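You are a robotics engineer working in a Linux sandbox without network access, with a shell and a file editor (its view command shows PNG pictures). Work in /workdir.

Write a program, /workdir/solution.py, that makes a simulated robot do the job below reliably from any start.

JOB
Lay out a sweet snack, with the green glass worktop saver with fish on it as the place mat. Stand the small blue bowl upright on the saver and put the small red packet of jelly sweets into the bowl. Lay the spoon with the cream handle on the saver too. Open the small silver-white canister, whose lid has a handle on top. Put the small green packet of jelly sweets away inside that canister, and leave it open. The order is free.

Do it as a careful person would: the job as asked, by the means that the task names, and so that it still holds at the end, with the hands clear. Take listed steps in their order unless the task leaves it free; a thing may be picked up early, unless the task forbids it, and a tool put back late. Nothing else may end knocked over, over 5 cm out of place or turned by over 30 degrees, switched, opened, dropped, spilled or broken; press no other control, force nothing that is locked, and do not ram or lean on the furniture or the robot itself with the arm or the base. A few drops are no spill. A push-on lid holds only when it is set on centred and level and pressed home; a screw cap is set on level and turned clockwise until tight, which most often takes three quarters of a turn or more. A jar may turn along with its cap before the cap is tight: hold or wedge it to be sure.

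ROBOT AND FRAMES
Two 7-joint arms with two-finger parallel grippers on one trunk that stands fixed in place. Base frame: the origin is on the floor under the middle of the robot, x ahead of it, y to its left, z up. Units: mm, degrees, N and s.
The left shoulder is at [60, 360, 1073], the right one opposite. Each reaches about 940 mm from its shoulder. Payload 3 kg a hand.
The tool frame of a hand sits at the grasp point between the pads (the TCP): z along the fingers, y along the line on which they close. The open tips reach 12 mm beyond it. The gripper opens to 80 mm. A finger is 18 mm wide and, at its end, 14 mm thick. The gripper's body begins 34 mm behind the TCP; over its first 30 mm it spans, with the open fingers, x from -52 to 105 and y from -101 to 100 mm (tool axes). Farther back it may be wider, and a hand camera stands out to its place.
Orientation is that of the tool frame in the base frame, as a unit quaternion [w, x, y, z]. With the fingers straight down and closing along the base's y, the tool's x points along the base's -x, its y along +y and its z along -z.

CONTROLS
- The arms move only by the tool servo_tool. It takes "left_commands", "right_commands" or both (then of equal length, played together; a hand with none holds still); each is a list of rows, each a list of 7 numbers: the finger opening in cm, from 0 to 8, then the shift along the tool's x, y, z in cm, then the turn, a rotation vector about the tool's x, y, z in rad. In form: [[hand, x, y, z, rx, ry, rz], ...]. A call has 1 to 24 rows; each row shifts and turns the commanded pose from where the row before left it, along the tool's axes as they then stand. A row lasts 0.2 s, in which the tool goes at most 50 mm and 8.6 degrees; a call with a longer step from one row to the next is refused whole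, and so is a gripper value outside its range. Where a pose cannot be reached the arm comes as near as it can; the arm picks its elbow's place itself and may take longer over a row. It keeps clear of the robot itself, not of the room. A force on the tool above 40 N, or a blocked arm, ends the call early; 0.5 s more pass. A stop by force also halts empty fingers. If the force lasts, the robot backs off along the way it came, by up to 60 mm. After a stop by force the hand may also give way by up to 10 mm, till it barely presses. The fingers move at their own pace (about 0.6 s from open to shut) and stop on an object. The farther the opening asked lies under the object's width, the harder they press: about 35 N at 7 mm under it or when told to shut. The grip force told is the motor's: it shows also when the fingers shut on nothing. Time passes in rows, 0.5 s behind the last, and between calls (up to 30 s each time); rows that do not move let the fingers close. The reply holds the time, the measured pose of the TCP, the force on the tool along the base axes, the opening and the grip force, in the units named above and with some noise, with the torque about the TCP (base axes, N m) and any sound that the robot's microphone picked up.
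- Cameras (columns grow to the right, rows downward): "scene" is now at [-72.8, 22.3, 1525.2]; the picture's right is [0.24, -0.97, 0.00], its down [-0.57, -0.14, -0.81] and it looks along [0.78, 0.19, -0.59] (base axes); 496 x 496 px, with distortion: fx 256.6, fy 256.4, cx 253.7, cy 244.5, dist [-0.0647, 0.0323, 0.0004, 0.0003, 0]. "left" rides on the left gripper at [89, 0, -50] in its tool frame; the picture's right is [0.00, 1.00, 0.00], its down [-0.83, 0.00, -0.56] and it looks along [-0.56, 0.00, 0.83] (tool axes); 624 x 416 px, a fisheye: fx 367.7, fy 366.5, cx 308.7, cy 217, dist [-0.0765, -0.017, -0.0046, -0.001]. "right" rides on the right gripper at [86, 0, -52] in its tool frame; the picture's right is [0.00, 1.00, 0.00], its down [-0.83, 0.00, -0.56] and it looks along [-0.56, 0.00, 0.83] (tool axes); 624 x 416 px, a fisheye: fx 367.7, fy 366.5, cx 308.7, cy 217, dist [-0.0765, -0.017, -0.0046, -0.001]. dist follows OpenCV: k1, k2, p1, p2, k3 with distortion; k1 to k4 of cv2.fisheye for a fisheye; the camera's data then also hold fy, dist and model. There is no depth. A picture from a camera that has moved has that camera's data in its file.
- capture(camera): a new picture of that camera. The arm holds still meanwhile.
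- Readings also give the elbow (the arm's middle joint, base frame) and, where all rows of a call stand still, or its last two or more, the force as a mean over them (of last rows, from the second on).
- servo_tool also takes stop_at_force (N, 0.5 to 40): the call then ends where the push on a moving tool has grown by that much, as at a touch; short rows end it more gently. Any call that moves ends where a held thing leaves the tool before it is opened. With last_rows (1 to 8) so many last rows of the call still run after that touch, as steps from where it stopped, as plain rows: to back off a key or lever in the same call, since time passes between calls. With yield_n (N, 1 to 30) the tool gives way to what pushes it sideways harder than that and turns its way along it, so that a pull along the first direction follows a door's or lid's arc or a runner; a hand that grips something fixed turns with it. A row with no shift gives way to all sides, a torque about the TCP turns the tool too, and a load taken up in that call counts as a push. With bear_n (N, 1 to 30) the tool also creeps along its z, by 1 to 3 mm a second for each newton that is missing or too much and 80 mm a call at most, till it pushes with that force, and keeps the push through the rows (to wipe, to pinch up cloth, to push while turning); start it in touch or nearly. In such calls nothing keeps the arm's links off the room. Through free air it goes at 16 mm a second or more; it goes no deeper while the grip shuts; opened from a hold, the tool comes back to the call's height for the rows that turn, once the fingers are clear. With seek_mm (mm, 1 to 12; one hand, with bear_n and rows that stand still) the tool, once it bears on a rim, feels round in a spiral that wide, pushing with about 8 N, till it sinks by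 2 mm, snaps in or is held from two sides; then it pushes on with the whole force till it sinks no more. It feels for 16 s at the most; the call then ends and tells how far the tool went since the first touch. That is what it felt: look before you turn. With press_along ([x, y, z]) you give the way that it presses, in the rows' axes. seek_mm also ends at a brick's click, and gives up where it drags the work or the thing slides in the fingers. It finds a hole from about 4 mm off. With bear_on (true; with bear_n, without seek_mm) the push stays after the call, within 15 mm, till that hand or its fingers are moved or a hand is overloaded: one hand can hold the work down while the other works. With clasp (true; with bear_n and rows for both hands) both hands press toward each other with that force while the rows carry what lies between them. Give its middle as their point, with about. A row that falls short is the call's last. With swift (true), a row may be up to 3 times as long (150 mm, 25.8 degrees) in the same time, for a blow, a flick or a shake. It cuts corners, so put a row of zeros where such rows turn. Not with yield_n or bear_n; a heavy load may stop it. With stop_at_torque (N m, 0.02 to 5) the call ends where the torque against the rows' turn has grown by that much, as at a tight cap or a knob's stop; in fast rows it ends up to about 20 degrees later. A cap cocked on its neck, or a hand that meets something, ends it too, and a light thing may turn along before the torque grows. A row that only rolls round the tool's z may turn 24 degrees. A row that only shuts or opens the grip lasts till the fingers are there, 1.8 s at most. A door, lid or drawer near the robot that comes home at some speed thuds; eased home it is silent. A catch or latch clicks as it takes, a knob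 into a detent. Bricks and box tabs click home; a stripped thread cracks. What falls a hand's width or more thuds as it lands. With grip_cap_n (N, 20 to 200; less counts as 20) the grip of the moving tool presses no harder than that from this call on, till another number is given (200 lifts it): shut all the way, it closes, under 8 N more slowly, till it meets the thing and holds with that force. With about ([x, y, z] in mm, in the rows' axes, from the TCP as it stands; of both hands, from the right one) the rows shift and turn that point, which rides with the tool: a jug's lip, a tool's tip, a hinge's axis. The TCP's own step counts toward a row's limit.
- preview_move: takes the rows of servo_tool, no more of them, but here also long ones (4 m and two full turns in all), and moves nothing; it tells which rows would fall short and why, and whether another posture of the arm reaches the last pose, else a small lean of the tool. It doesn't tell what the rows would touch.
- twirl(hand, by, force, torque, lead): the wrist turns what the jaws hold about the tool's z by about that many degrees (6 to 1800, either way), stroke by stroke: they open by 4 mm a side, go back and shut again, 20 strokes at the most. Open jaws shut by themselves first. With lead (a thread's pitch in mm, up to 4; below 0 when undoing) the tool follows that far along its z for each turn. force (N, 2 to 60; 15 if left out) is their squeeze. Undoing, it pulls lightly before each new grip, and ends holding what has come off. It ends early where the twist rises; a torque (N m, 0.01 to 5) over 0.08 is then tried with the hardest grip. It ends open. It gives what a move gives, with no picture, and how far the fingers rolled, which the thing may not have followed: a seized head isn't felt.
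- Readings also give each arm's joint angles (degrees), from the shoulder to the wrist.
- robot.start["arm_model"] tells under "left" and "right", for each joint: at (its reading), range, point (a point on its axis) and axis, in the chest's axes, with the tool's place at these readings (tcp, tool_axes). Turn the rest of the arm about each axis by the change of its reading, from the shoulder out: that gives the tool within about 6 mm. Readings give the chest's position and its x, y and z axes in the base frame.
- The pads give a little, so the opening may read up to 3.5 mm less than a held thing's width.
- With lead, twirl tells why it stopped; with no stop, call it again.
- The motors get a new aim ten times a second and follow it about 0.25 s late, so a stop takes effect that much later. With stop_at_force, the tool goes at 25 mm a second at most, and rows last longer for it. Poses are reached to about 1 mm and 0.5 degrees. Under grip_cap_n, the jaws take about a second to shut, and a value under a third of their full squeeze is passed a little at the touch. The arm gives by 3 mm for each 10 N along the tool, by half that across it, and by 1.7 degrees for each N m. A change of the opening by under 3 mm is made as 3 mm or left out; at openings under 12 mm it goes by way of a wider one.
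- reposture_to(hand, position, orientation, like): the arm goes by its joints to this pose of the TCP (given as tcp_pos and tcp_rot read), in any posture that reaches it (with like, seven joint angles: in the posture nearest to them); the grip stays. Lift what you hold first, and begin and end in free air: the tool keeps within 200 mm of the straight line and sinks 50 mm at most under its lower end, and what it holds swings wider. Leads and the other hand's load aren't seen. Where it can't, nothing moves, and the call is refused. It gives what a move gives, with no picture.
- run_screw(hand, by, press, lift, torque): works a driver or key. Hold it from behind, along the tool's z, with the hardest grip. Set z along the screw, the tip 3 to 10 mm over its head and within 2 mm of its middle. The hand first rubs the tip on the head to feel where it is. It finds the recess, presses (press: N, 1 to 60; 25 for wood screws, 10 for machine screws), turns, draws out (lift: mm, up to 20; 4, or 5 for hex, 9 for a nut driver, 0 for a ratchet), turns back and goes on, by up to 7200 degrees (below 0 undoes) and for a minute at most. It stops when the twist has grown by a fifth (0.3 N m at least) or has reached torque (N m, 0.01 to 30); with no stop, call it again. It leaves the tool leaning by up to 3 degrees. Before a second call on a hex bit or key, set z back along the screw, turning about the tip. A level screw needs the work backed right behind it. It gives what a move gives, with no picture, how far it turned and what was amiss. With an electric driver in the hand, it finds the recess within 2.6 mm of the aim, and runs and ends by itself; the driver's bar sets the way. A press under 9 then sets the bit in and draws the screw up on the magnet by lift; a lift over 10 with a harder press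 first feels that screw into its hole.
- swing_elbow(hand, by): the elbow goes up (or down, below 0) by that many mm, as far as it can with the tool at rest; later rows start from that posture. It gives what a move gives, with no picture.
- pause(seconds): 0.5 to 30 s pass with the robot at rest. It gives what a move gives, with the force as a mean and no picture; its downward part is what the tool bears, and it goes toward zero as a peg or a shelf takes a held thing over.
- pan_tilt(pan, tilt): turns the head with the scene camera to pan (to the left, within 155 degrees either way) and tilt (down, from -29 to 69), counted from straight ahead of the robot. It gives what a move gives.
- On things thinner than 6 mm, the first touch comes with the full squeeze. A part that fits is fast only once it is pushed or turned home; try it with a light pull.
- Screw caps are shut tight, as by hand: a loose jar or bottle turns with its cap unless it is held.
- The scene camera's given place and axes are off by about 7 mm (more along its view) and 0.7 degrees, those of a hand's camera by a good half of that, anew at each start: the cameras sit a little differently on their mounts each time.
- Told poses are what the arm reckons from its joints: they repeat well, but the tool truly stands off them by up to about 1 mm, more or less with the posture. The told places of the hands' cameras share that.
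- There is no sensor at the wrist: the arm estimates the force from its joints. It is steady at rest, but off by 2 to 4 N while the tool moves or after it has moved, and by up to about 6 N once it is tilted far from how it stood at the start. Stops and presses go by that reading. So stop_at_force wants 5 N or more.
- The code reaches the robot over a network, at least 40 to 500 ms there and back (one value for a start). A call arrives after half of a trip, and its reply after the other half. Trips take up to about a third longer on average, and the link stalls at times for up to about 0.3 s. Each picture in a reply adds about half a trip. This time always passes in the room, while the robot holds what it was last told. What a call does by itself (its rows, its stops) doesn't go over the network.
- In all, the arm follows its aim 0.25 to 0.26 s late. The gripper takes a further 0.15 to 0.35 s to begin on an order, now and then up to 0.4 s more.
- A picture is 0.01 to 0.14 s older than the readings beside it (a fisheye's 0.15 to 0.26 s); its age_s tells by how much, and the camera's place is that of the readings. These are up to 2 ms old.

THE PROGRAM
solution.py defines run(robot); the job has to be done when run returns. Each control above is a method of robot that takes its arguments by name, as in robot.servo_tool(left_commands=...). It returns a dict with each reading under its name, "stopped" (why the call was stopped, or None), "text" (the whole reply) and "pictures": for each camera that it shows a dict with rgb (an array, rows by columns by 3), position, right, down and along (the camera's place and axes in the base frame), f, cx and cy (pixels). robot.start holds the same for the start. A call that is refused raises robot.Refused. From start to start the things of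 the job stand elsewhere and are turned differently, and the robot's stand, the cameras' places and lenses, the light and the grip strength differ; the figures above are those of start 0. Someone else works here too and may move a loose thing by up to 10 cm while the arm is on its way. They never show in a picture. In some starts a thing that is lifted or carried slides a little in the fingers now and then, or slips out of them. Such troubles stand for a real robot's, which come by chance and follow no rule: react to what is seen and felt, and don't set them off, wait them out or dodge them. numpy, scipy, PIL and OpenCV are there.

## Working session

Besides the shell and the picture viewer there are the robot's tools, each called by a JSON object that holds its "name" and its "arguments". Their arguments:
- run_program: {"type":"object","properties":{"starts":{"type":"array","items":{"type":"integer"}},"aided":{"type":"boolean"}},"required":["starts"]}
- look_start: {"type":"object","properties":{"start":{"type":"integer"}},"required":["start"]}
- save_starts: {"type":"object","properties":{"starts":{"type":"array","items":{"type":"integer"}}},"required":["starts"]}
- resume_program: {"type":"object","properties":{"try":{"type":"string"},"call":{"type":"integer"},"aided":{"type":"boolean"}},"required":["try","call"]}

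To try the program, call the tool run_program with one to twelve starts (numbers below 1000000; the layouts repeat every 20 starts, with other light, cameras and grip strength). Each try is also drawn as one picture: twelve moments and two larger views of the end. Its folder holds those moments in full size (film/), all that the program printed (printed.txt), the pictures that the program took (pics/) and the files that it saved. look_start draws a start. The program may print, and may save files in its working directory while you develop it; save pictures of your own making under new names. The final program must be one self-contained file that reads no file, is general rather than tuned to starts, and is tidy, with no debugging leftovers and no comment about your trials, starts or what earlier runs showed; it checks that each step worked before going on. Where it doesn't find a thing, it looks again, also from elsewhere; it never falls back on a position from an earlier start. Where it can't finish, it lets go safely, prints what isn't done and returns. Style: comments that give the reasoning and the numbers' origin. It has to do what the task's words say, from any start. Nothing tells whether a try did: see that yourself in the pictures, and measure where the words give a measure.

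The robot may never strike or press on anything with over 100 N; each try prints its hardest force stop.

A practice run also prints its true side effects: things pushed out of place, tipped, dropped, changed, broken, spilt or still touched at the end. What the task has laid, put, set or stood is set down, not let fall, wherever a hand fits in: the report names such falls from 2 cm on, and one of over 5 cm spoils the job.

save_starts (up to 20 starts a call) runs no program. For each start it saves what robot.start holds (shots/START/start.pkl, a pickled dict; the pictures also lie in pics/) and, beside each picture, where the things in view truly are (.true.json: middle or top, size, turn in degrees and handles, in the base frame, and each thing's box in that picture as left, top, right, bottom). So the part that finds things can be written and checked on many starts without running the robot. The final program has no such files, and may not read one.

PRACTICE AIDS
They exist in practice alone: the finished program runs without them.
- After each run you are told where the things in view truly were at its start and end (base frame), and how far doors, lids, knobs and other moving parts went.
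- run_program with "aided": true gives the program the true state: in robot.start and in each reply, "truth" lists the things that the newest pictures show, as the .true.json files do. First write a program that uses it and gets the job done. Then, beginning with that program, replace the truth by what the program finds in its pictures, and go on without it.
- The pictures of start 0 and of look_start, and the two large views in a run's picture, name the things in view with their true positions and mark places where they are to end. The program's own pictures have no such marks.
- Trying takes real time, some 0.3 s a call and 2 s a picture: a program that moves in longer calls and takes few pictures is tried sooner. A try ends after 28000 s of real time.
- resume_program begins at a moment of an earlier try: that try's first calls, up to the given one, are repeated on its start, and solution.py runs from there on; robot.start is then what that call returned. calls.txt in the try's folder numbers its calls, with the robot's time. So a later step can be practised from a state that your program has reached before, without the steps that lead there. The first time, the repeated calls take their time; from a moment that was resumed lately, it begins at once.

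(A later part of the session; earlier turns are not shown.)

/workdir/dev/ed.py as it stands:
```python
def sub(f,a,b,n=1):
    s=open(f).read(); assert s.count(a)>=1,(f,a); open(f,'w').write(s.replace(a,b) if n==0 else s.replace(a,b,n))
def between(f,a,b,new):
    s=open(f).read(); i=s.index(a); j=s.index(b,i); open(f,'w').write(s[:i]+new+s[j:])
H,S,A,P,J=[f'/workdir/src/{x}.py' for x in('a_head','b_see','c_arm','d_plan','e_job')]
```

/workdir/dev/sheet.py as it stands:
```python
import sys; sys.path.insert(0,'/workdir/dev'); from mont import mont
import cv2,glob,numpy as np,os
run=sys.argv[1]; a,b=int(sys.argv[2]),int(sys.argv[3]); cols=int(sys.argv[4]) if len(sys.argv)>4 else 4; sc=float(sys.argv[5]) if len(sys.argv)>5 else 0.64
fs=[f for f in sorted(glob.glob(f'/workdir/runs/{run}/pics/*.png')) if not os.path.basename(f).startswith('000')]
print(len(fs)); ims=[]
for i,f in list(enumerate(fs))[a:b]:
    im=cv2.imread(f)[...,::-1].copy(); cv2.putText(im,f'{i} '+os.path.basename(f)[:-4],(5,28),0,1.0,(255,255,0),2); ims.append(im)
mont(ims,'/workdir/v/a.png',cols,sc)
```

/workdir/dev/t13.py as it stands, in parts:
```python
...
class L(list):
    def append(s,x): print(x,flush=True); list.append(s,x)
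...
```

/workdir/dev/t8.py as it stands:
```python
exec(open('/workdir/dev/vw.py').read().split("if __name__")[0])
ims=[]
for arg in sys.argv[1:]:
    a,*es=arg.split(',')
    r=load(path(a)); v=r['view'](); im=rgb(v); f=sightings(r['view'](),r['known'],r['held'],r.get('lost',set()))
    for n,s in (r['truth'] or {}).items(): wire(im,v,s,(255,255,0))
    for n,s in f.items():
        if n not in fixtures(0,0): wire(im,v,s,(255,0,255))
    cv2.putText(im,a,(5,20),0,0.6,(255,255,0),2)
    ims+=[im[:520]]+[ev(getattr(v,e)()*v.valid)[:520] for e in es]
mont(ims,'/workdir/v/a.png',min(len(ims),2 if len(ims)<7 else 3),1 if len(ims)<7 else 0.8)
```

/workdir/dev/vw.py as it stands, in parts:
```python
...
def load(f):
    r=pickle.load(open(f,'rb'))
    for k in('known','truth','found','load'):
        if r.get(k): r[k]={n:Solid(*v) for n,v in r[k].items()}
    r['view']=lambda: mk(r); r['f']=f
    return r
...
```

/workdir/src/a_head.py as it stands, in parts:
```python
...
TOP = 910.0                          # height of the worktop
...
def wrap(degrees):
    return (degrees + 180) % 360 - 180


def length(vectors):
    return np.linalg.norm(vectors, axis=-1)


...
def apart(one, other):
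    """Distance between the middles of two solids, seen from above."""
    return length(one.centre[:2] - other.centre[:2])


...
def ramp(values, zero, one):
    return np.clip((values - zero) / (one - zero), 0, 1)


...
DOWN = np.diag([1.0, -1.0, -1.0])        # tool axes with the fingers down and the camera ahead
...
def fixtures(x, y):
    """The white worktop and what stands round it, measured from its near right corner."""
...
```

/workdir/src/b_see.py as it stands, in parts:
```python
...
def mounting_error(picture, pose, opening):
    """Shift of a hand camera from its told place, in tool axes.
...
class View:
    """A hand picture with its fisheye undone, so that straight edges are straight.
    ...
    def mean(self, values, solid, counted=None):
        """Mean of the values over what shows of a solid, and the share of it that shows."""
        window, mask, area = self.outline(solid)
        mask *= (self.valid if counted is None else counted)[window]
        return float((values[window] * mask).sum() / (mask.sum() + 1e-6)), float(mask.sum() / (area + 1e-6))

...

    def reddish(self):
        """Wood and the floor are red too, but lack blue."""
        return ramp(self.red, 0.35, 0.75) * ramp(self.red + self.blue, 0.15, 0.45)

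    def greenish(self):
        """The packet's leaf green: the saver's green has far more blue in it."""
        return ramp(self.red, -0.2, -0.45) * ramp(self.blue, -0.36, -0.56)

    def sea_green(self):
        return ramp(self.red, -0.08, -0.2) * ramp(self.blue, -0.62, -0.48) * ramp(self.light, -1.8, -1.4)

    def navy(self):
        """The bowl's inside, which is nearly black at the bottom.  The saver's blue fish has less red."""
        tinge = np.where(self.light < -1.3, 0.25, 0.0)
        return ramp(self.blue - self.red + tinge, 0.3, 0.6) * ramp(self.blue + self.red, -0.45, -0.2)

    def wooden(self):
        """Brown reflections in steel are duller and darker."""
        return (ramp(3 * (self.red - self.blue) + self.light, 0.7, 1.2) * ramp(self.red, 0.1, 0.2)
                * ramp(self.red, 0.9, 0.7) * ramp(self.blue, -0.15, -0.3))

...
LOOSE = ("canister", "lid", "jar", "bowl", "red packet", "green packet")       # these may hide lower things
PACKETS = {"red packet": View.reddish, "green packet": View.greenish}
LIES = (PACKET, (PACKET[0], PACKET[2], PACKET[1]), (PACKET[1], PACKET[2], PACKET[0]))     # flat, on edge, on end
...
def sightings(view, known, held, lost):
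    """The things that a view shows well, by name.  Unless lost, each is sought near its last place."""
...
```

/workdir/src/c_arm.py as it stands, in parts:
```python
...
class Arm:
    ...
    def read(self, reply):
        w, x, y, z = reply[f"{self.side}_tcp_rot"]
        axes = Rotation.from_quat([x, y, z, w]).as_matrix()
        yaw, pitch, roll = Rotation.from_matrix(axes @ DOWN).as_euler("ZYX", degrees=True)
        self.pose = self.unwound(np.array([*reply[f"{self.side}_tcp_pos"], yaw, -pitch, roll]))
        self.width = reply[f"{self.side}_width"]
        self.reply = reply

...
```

View /workdir/v/a.png

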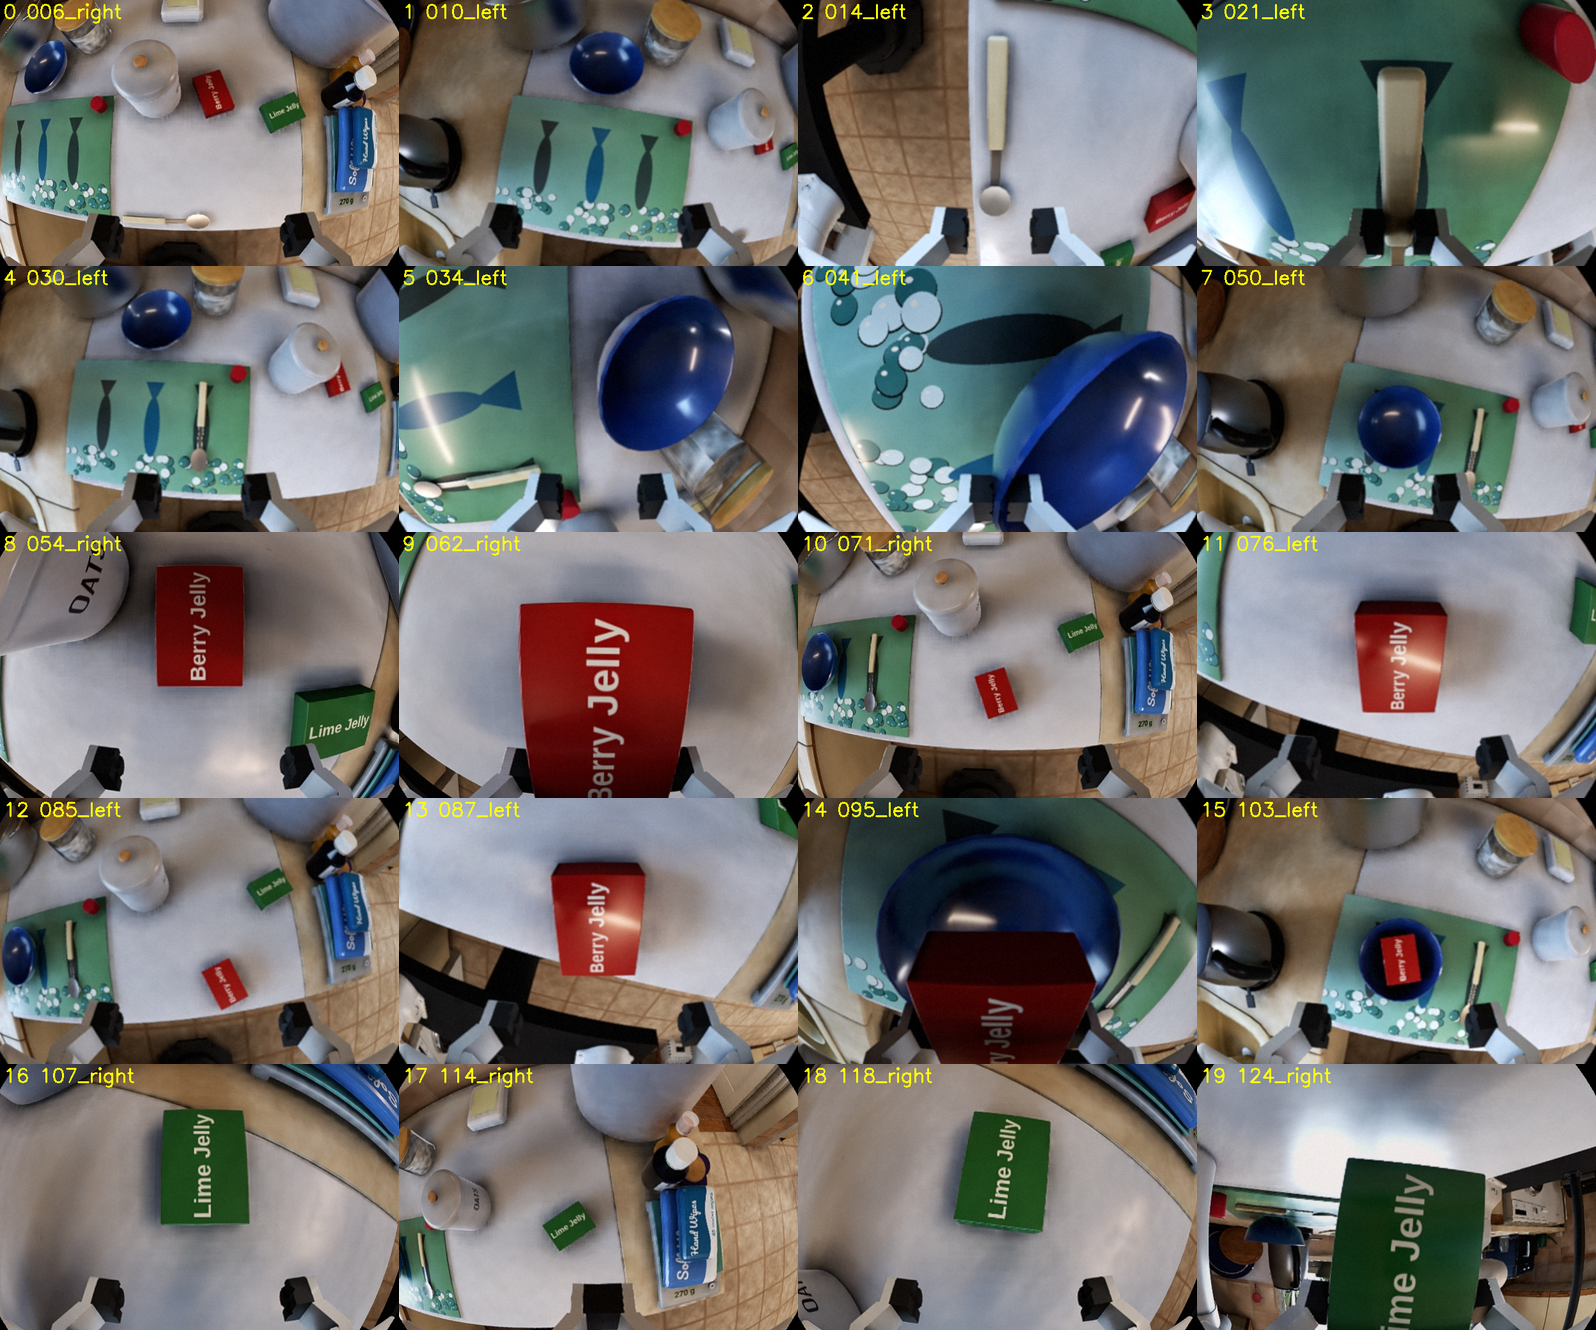

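```bash
cd /workdir; python3 dev/sheet.py 012_start46 0 35 5 0.51
```

```text
40
```

View /workdir/v/a.png

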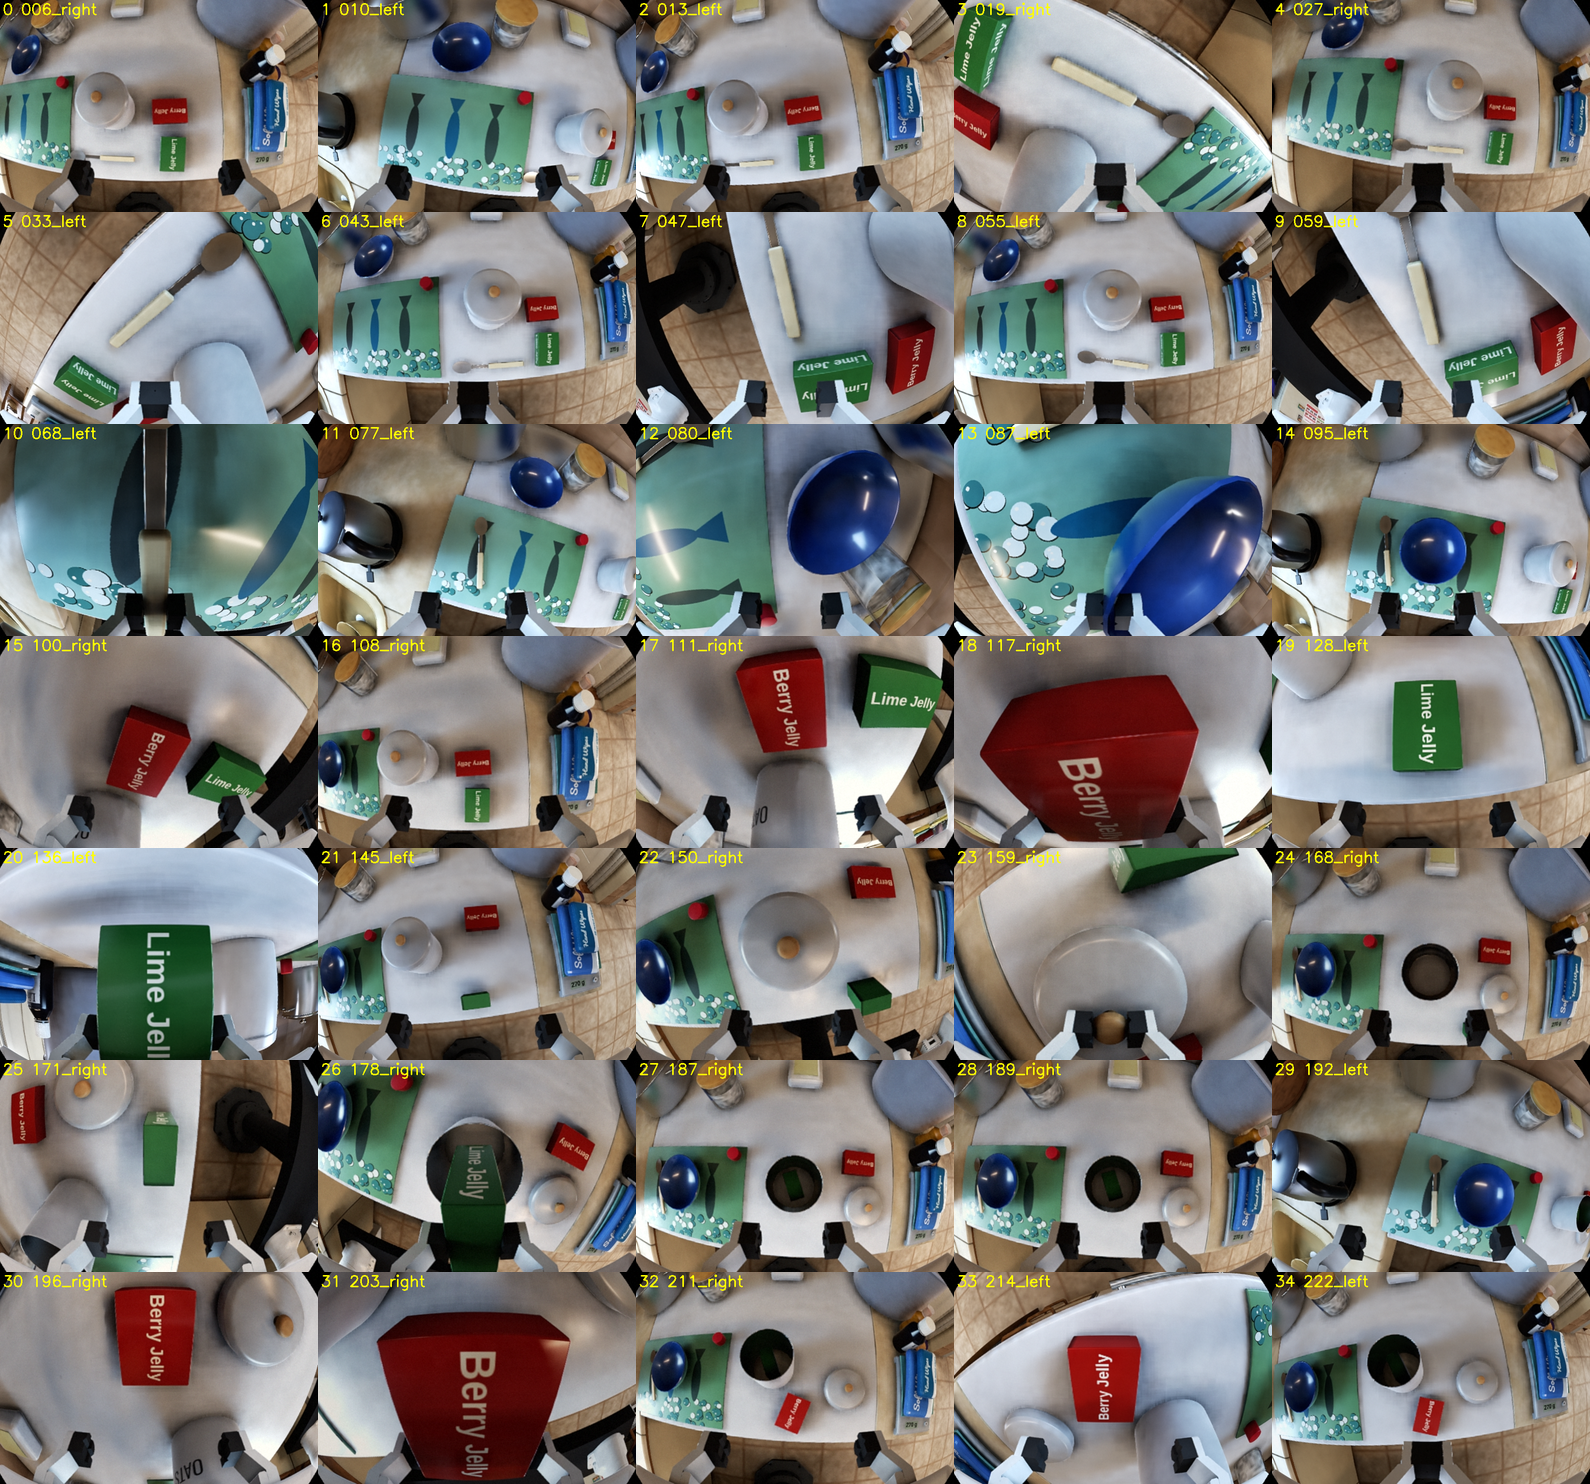

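```bash
cd /workdir; python3 dev/sheet.py 012_start47 0 10 5 0.51; cp v/a.png v/b.png; python3 dev/sheet.py 012_start49 8 33 5 0.51; python3 -c "
import cv2,numpy as np
cv2.imwrite('v/a.png',np.vstack([cv2.imread('v/b.png'),cv2.imread('v/a.png')]))"
```

```text
27
32
```

View /workdir/v/a.png

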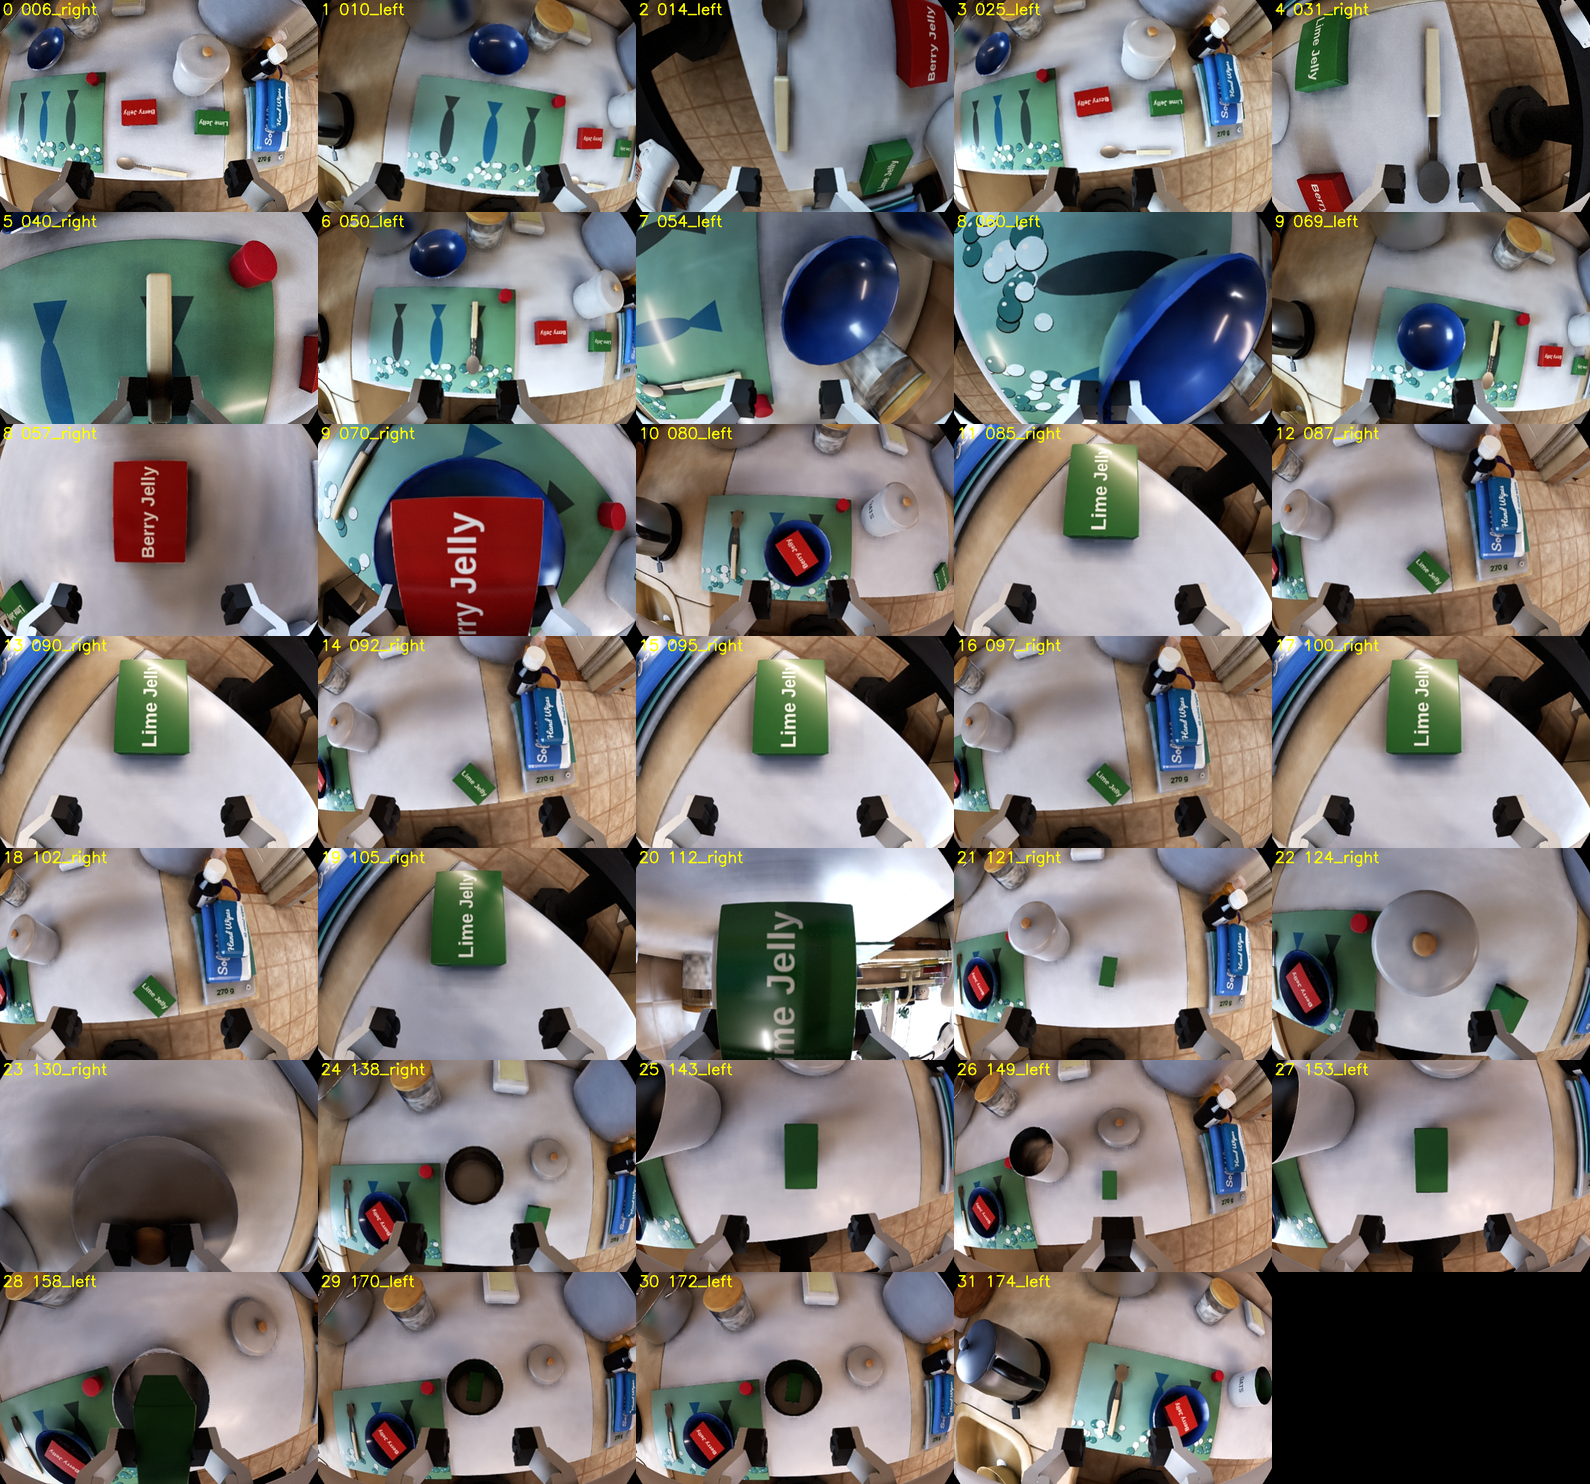

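```bash
cd /workdir; cat > dev/re.py <<'EOF'
exec(open('/workdir/dev/vw.py').read().split("if __name__")[0])
def pic_of(f):
    p=json.load(open(f[:-4]+'.json')); p={k:np.array(v) if isinstance(v,list) else v for k,v in p.items()}; p['rgb']=cv2.imread(f)[...,::-1].copy(); return p
def rebuild(run,n,width=80):
    f=glob.glob(f'/workdir/runs/{run}/pics/{n:03d}_*.png')[0]; side=f[:-4].split('_')[-1]; p=pic_of(f); p0=pic_of(f'/workdir/runs/{run}/pics/000_{side}.png')
    ax=lambda p:np.array([p['right'],p['down'],p['along']]).T
    R0=np.diag([-1.,1,-1]); mount=R0.T@ax(p0); off=np.array([89,0,-50.]) if side=='left' else np.array([86,0,-52.])
    pose0=np.array([*(p0['position']-R0@off),180,0,0]); shift=mounting_error(p0,pose0,80)
    R=Rotation.from_matrix(ax(p)@mount.T).as_matrix(); yaw,pitch,roll=Rotation.from_matrix(R@DOWN).as_euler('ZYX',degrees=True)
    pose=np.array([*(p['position']-R@off),yaw,-pitch,roll])
    return dict(pic=p,pose=pose,width=width,shift=shift,held=None,truth=None,lost=set())
def chain(run,items):
    known={}; out=[]
    for n,w in items:
        r=rebuild(run,n,w); r['known']=dict(known); r['view']=partial(mk,r); r['found']=sightings(r['view'](),known,None,set()); known.update(r['found']); out.append(r)
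    return out
def keep(r,name):
    dump=lambda d:{n:(o.centre,o.size,o.axes,o.rounded,o.wall) for n,o in d.items()}
    q={k:v for k,v in r.items() if k!='view'}; q['known']=dump(r['known']); q['found']=dump(r['found']); pickle.dump(q,open(f'/workdir/dev/cases/{name}.pkl','wb'))
EOF
mv dev/re.py dev/reb.py; mkdir -p dev/cases; python3 - <<'EOF'
exec(open('/workdir/dev/reb.py').read())
rs=chain('012_start49',[(6,80),(10,80),(87,80),(90,80),(105,80)])
keep(rs[3],'glare49'); keep(rs[4],'glare49b')
for r in rs: print(r['pose'].round(),r['shift'],{n:s.centre.round() for n,s in r['found'].items() if n not in fixtures(0,0)})
rs=chain('012_start40',[(6,80),(10,80),(22,0),(46,80),(49,80)])
for r,n in zip(rs[2:],'abc'): keep(r,'stack40'+n)
for r in rs: print(r['pose'].round(),r['shift'],{n:s.centre.round() for n,s in r['found'].items() if n not in fixtures(0,0)})
EOF
python3 dev/t8.py dev/cases/glare49.pkl,greenish dev/cases/stack40b.pkl,reddish dev/cases/stack40a.pkl,reddish
```

```text
[ 630.  -91. 1280.    1.   42.   -1.] [-6.83  4.    5.17] {'jar': array([994., 203., 985.]), 'bowl': array([908., 320., 938.]), 'saver': array([656., 322., 913.]), 'spoon': array([621., -81., 914.]), 'red packet': array([ 791., -108.,  925.]), 'lid': array([ 763.,   41., 1053.]), 'canister': array([763.,  41., 978.])}
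[ 658.  280. 1282.    8.   42.   -0.] [-4.5  -3.17 -7.17] {'jar': array([984., 196., 985.]), 'bowl': array([903., 316., 938.]), 'saver': array([652., 316., 913.]), 'green packet': array([ 596., -271.,  925.]), 'bottle top': array([774., 153., 931.])}
[ 600. -258. 1280.   -6.   42.   -1.] [-6.83  4.    5.17] {'green packet': array([ 601., -262.,  925.]), 'lid': array([ 766.,   42., 1053.]), 'canister': array([766.,  42., 978.])}
[ 662. -214.  997. -141.   40.   -0.] [-6.83  4.    5.17] {}
[ 662. -213.  997. -142.   40.   -0.] [-6.83  4.    5.17] {'green packet': array([ 598., -265.,  925.])}
[ 631.  -90. 1280.    1.   42.   -0.] [6.5  3.83 0.83] {'jar': array([956., 221., 985.]), 'bowl': array([874., 338., 938.]), 'saver': array([660., 339., 913.]), 'spoon': array([611., -30., 914.]), 'red packet': array([655.,  70., 925.]), 'green packet': array([ 580., -127.,  925.]), 'bottle top': array([768., 165., 931.]), 'lid': array([ 812.,  -55., 1053.]), 'canister': array([812., -55., 978.])}
[ 658.  280. 1281.    8.   42.    0.] [-1.33  3.33 -1.5 ] {'jar': array([945., 220., 985.]), 'bowl': array([867., 341., 938.]), 'saver': array([650., 338., 913.]), 'spoon': array([603., -31., 914.]), 'green packet': array([ 574., -123.,  925.]), 'bottle top': array([761., 166., 931.]), 'lid': array([ 806.,  -55., 1053.]), 'canister': array([806., -55., 978.])}
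[ 596.  -29. 1281.   -6.   42.    0.] [-1.33  3.33 -1.5 ] {'jar': array([949., 223., 985.]), 'bowl': array([868., 340., 938.]), 'saver': array([653., 339., 913.]), 'spoon': array([629.,  78., 914.]), 'red packet': array([649.,  72., 925.]), 'green packet': array([ 575., -126.,  925.]), 'bottle top': array([762., 166., 931.]), 'lid': array([ 807.,  -54., 1053.]), 'canister': array([807., -54., 978.])}
[ 660.   75. 1023.   29.    0.   -0.] [-1.33  3.33 -1.5 ] {}
[ 602.   72. 1282.   -2.   42.   -0.] [-1.33  3.33 -1.5 ] {'saver': array([652., 339., 913.]), 'spoon': array([627.,  70., 914.]), 'red packet': array([649.,  72., 925.]), 'green packet': array([ 573., -124.,  925.]), 'bottle top': array([762., 166., 931.]), 'lid': array([ 806.,  -55., 1053.]), 'canister': array([806., -55., 978.])}
```

View /workdir/v/a.png

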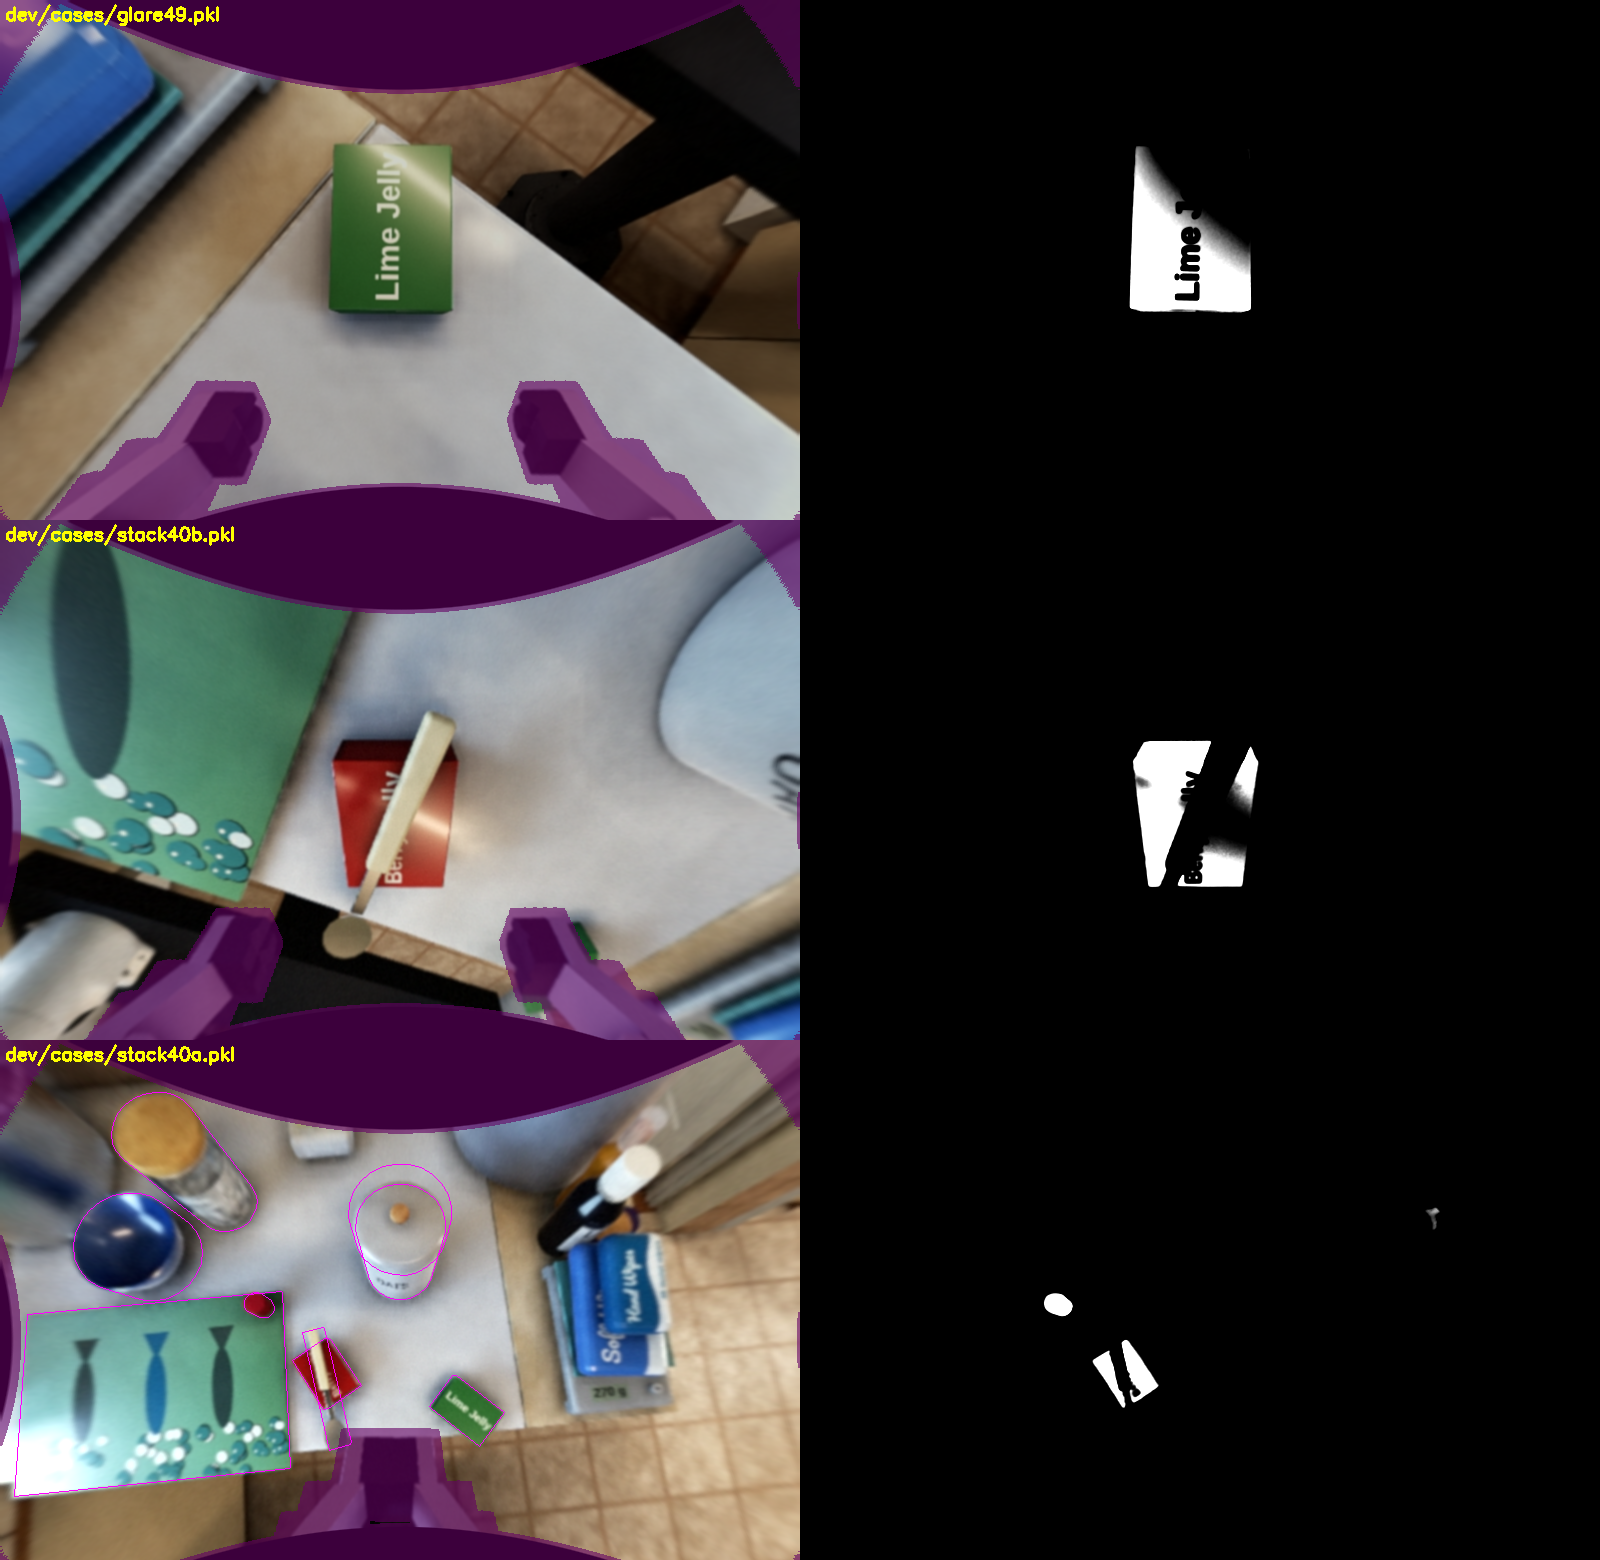

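```bash
cd /workdir; python3 - <<'EOF'
exec(open('/workdir/dev/vw.py').read().split("if __name__")[0])
v=load('dev/cases/glare49.pkl')['view']()
print('green')
for y in range(150,260,8): print(y,[float('%.2f'%a[y,435]) for a in (v.light,v.red,v.blue)])
for n,(x,y) in dict(white=(470,290),hl=(495,245),beige=(300,160),floor=(470,110),bleed=(325,280)).items(): print(n,[float('%.2f'%a[y,x]) for a in (v.light,v.red,v.blue)])
v=load('dev/cases/stack40b.pkl')['view']()
print('red')
for y in range(250,365,8): print(y,[float('%.2f'%a[y,440]) for a in (v.light,v.red,v.blue)])
for n,(x,y) in dict(white=(470,300),hl=(475,325),bleed=(335,320),saver=(250,200),handle=(415,270)).items(): print(n,[float('%.2f'%a[y,x]) for a in (v.light,v.red,v.blue)])
EOF
cat > dev/pk.py <<'EOF'
# packet accuracy in close views
exec(open('/workdir/dev/vw.py').read().split("if __name__")[0])
def one(f):
    r=load(f); out=[]
    th=r['truth'] or {}
    if not any(n in th and n!=r['held'] for n in PACKETS) or 'worktop' not in r['known']: return out
    v=r['view'](); found=sightings(r['view'](),r['known'],r['held'],r.get('lost',set()),*([set()] if sightings.__code__.co_argcount>4 else []))
    for n in PACKETS:
        t=th.get(n); s=found.get(n)
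        if n==r['held'] or t is None or (t.centre-v.eye)@v.axes[:,2]<0: continue
        if any(k in th and apart(t,th[k])<40 for k in('bowl','canister')): continue
        sh=v.mean(v.light,t)[1]; d=length(t.centre-v.eye)
        if s is None: out.append((f,n,d,sh,None,None))
        else: out.append((f,n,d,sh,length(s.centre-t.centre),0 if t.size[2]>80 else abs(wrap(2*(s.yaw-t.yaw))/2)))
    return out
if __name__=='__main__':
    from multiprocessing import Pool
    fs=[f for a in sys.argv[1:] for f in sorted(glob.glob(f'/workdir/runs/{int(a):03d}_*/view*.pkl'))]
    with Pool(2) as p: R=sum(p.map(one,fs),[])
    for lo,hi in((0,230),(230,2000)):
        Q=[r for r in R if lo<r[2]<hi]; E=np.array([r[4:] for r in Q if r[4] is not None])
        print(lo,hi,'n',len(E),'missed',sum(r[4] is None and r[3]>0.9 for r in Q),'err pct',np.percentile(E[:,0],[50,90,97,100]),'yaw',np.percentile(E[:,1],[50,90,97,100]))
    for r in R:
        if (r[2]<230 and (r[4] is None and r[3]>0.9 or r[4] is not None and (r[4]>4 or r[5]>4))) or (r[4] is not None and r[4]>12): print(r[0][14:],r[1],np.array([np.nan if x is None else x for x in r[2:]]))
EOF
time python3 dev/pk.py 10 11
```

```text
green
150 [-0.23, -0.14, -0.45]
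158 [-0.18, -0.1, -0.41]
166 [-0.11, -0.06, -0.37]
174 [-0.03, -0.03, -0.29]
182 [0.12, 0.01, -0.18]
190 [0.16, 0.01, -0.15]
198 [0.05, -0.01, -0.22]
206 [-0.08, -0.05, -0.33]
214 [-0.17, -0.08, -0.38]
222 [-0.24, -0.12, -0.43]
230 [-0.3, -0.18, -0.47]
238 [-0.37, -0.24, -0.52]
246 [-0.43, -0.28, -0.57]
254 [-0.48, -0.34, -0.59]
white [-0.05, 0.02, -0.02]
hl [0.17, 0.01, -0.05]
beige [-0.25, 0.17, -0.31]
floor [-0.62, 0.25, -0.28]
bleed [-0.66, 0.12, -0.12]
red
250 [-1.59, 0.91, -0.33]
258 [-1.25, 0.78, -0.31]
266 [-0.96, 0.67, -0.29]
274 [-0.79, 0.65, -0.26]
282 [-0.56, 0.54, -0.25]
290 [-0.34, 0.43, -0.24]
298 [-0.07, 0.28, -0.21]
306 [0.25, 0.13, -0.14]
314 [0.1, 0.2, -0.18]
322 [-0.21, 0.4, -0.24]
330 [-0.41, 0.53, -0.25]
338 [-0.58, 0.67, -0.23]
346 [-0.76, 0.81, -0.25]
354 [-0.94, 0.97, -0.21]
362 [-1.08, 1.08, -0.21]
white [0.07, 0.08, -0.13]
hl [0.16, 0.07, -0.1]
bleed [0.02, 0.0, 0.02]
saver [-0.32, -0.52, -0.24]
handle [0.12, 0.05, -0.17]
0 230 n 91 missed 0 err pct [2.01 4.11 4.57 5.17] yaw [0.23 0.86 1.44 3.17]
230 2000 n 214 missed 33 err pct [ 3.76  8.73 10.55 19.46] yaw [ 0.35  1.4   3.01 20.46]
010_start17/view087.pkl green packet [183.78   1.01   4.29   1.27]
010_start3/view016.pkl red packet [214.6    1.02   4.36   0.16]
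010_start3/view028.pkl red packet [216.42   1.02   4.75   0.21]
010_start3/view057.pkl green packet [672.37   1.01  15.85   0.16]
010_start3/view082.pkl green packet [675.71   1.01  15.79   0.34]
010_start6/view057.pkl green packet [223.91   0.89   4.13   3.17]
010_start6/view066.pkl green packet [167.79   0.99   5.17   1.3 ]
011_start22/view058.pkl red packet [172.38   1.01   4.16   0.62]
011_start28/view012.pkl red packet [202.29   1.02   4.5    0.75]
011_start28/view043.pkl red packet [170.58   1.01   4.37   0.7 ]
011_start28/view043.pkl green packet [247.17   0.91  19.46  19.83]
011_start29/view027.pkl green packet [722.05   0.91  14.11  20.46]
011_start34/view042.pkl green packet [222.52   1.02   4.11   0.46]
011_start34/view050.pkl red packet [202.57   1.01   4.79   0.15]
real	2m30.150s
user	4m49.688s
sys	0m3.316s
```

```bash
cd /workdir; cp -r src old/src_1500; cat > /tmp/e.py <<'EOF'
exec(open('/workdir/dev/ed.py').read())
between(S,'    def reddish(self):','    def sea_green','''    def reddish(self):
        """Wood and the floor are red too, but lack blue."""
        return ramp(self.red, 0.35, 0.75) * ramp(self.red + self.blue, 0.15, 0.45)

    def berry(self):
        return self.mended(self.reddish(), ramp(self.red, 0.22, 0.34) * ramp(self.red + self.blue, 0.02, 0.14))

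    def lime(self):
        """The packet's leaf green: the saver's green has far more blue in it."""
        pale = ramp(self.red, 0.04, -0.04) * ramp(self.blue, -0.22, -0.32) * ramp(self.red - self.blue, 0.1, 0.2)
        return self.mended(ramp(self.red, -0.2, -0.45) * ramp(self.blue, -0.36, -0.56), pale)

    def mended(self, full, pale):
        """Glare leaves a packet bright and pale, and its core or a spoon may cut it in two."""
        span = int(self.FOCAL * 9 / max(self.eye[2] - TOP, 150)) * 2 + 1        # 18 mm, more than either is wide
        beside = cv2.dilate(full, np.ones((5 * span, 5 * span)))
        evidence = np.maximum(full, pale * beside * ramp(self.light, -0.8, -0.5))
        return np.maximum(evidence, 0.6 * cv2.morphologyEx(evidence, cv2.MORPH_CLOSE, np.ones((span, span))))

''')
sub(S,'PACKETS = {"red packet": View.reddish, "green packet": View.greenish}','PACKETS = {"red packet": View.berry, "green packet": View.lime}')
EOF
python3 /tmp/e.py; python3 dev/t8.py dev/cases/glare49.pkl,lime dev/cases/stack40b.pkl,berry runs/011_start28/view043.pkl,lime; time python3 dev/pk.py 10 11
```

```text
0 230 n 91 missed 0 err pct [1.85 3.66 4.1  4.7 ] yaw [0.31 0.89 1.59 3.17]
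230 2000 n 216 missed 32 err pct [ 3.47  7.43 10.4  25.33] yaw [ 0.4   1.76  4.1  19.73]
010_start17/view087.pkl green packet [183.78   1.01   4.34   1.52]
010_start3/view057.pkl green packet [672.37   1.01  15.77   0.03]
010_start3/view082.pkl green packet [675.71   1.01  15.79   0.34]
010_start6/view057.pkl green packet [223.91   0.89   4.06   3.17]
010_start6/view066.pkl green packet [167.79   0.99   4.16   1.95]
011_start27/view075.pkl green packet [326.46   1.01  25.33   4.12]
011_start28/view043.pkl red packet [170.58   1.01   4.07   0.66]
011_start28/view043.pkl green packet [247.17   0.91  19.26  19.73]
011_start29/view027.pkl green packet [722.05   0.91  15.03  17.71]
011_start34/view050.pkl red packet [202.57   1.01   4.7    0.39]
real	2m41.159s
user	5m10.303s
sys	0m3.076s
```

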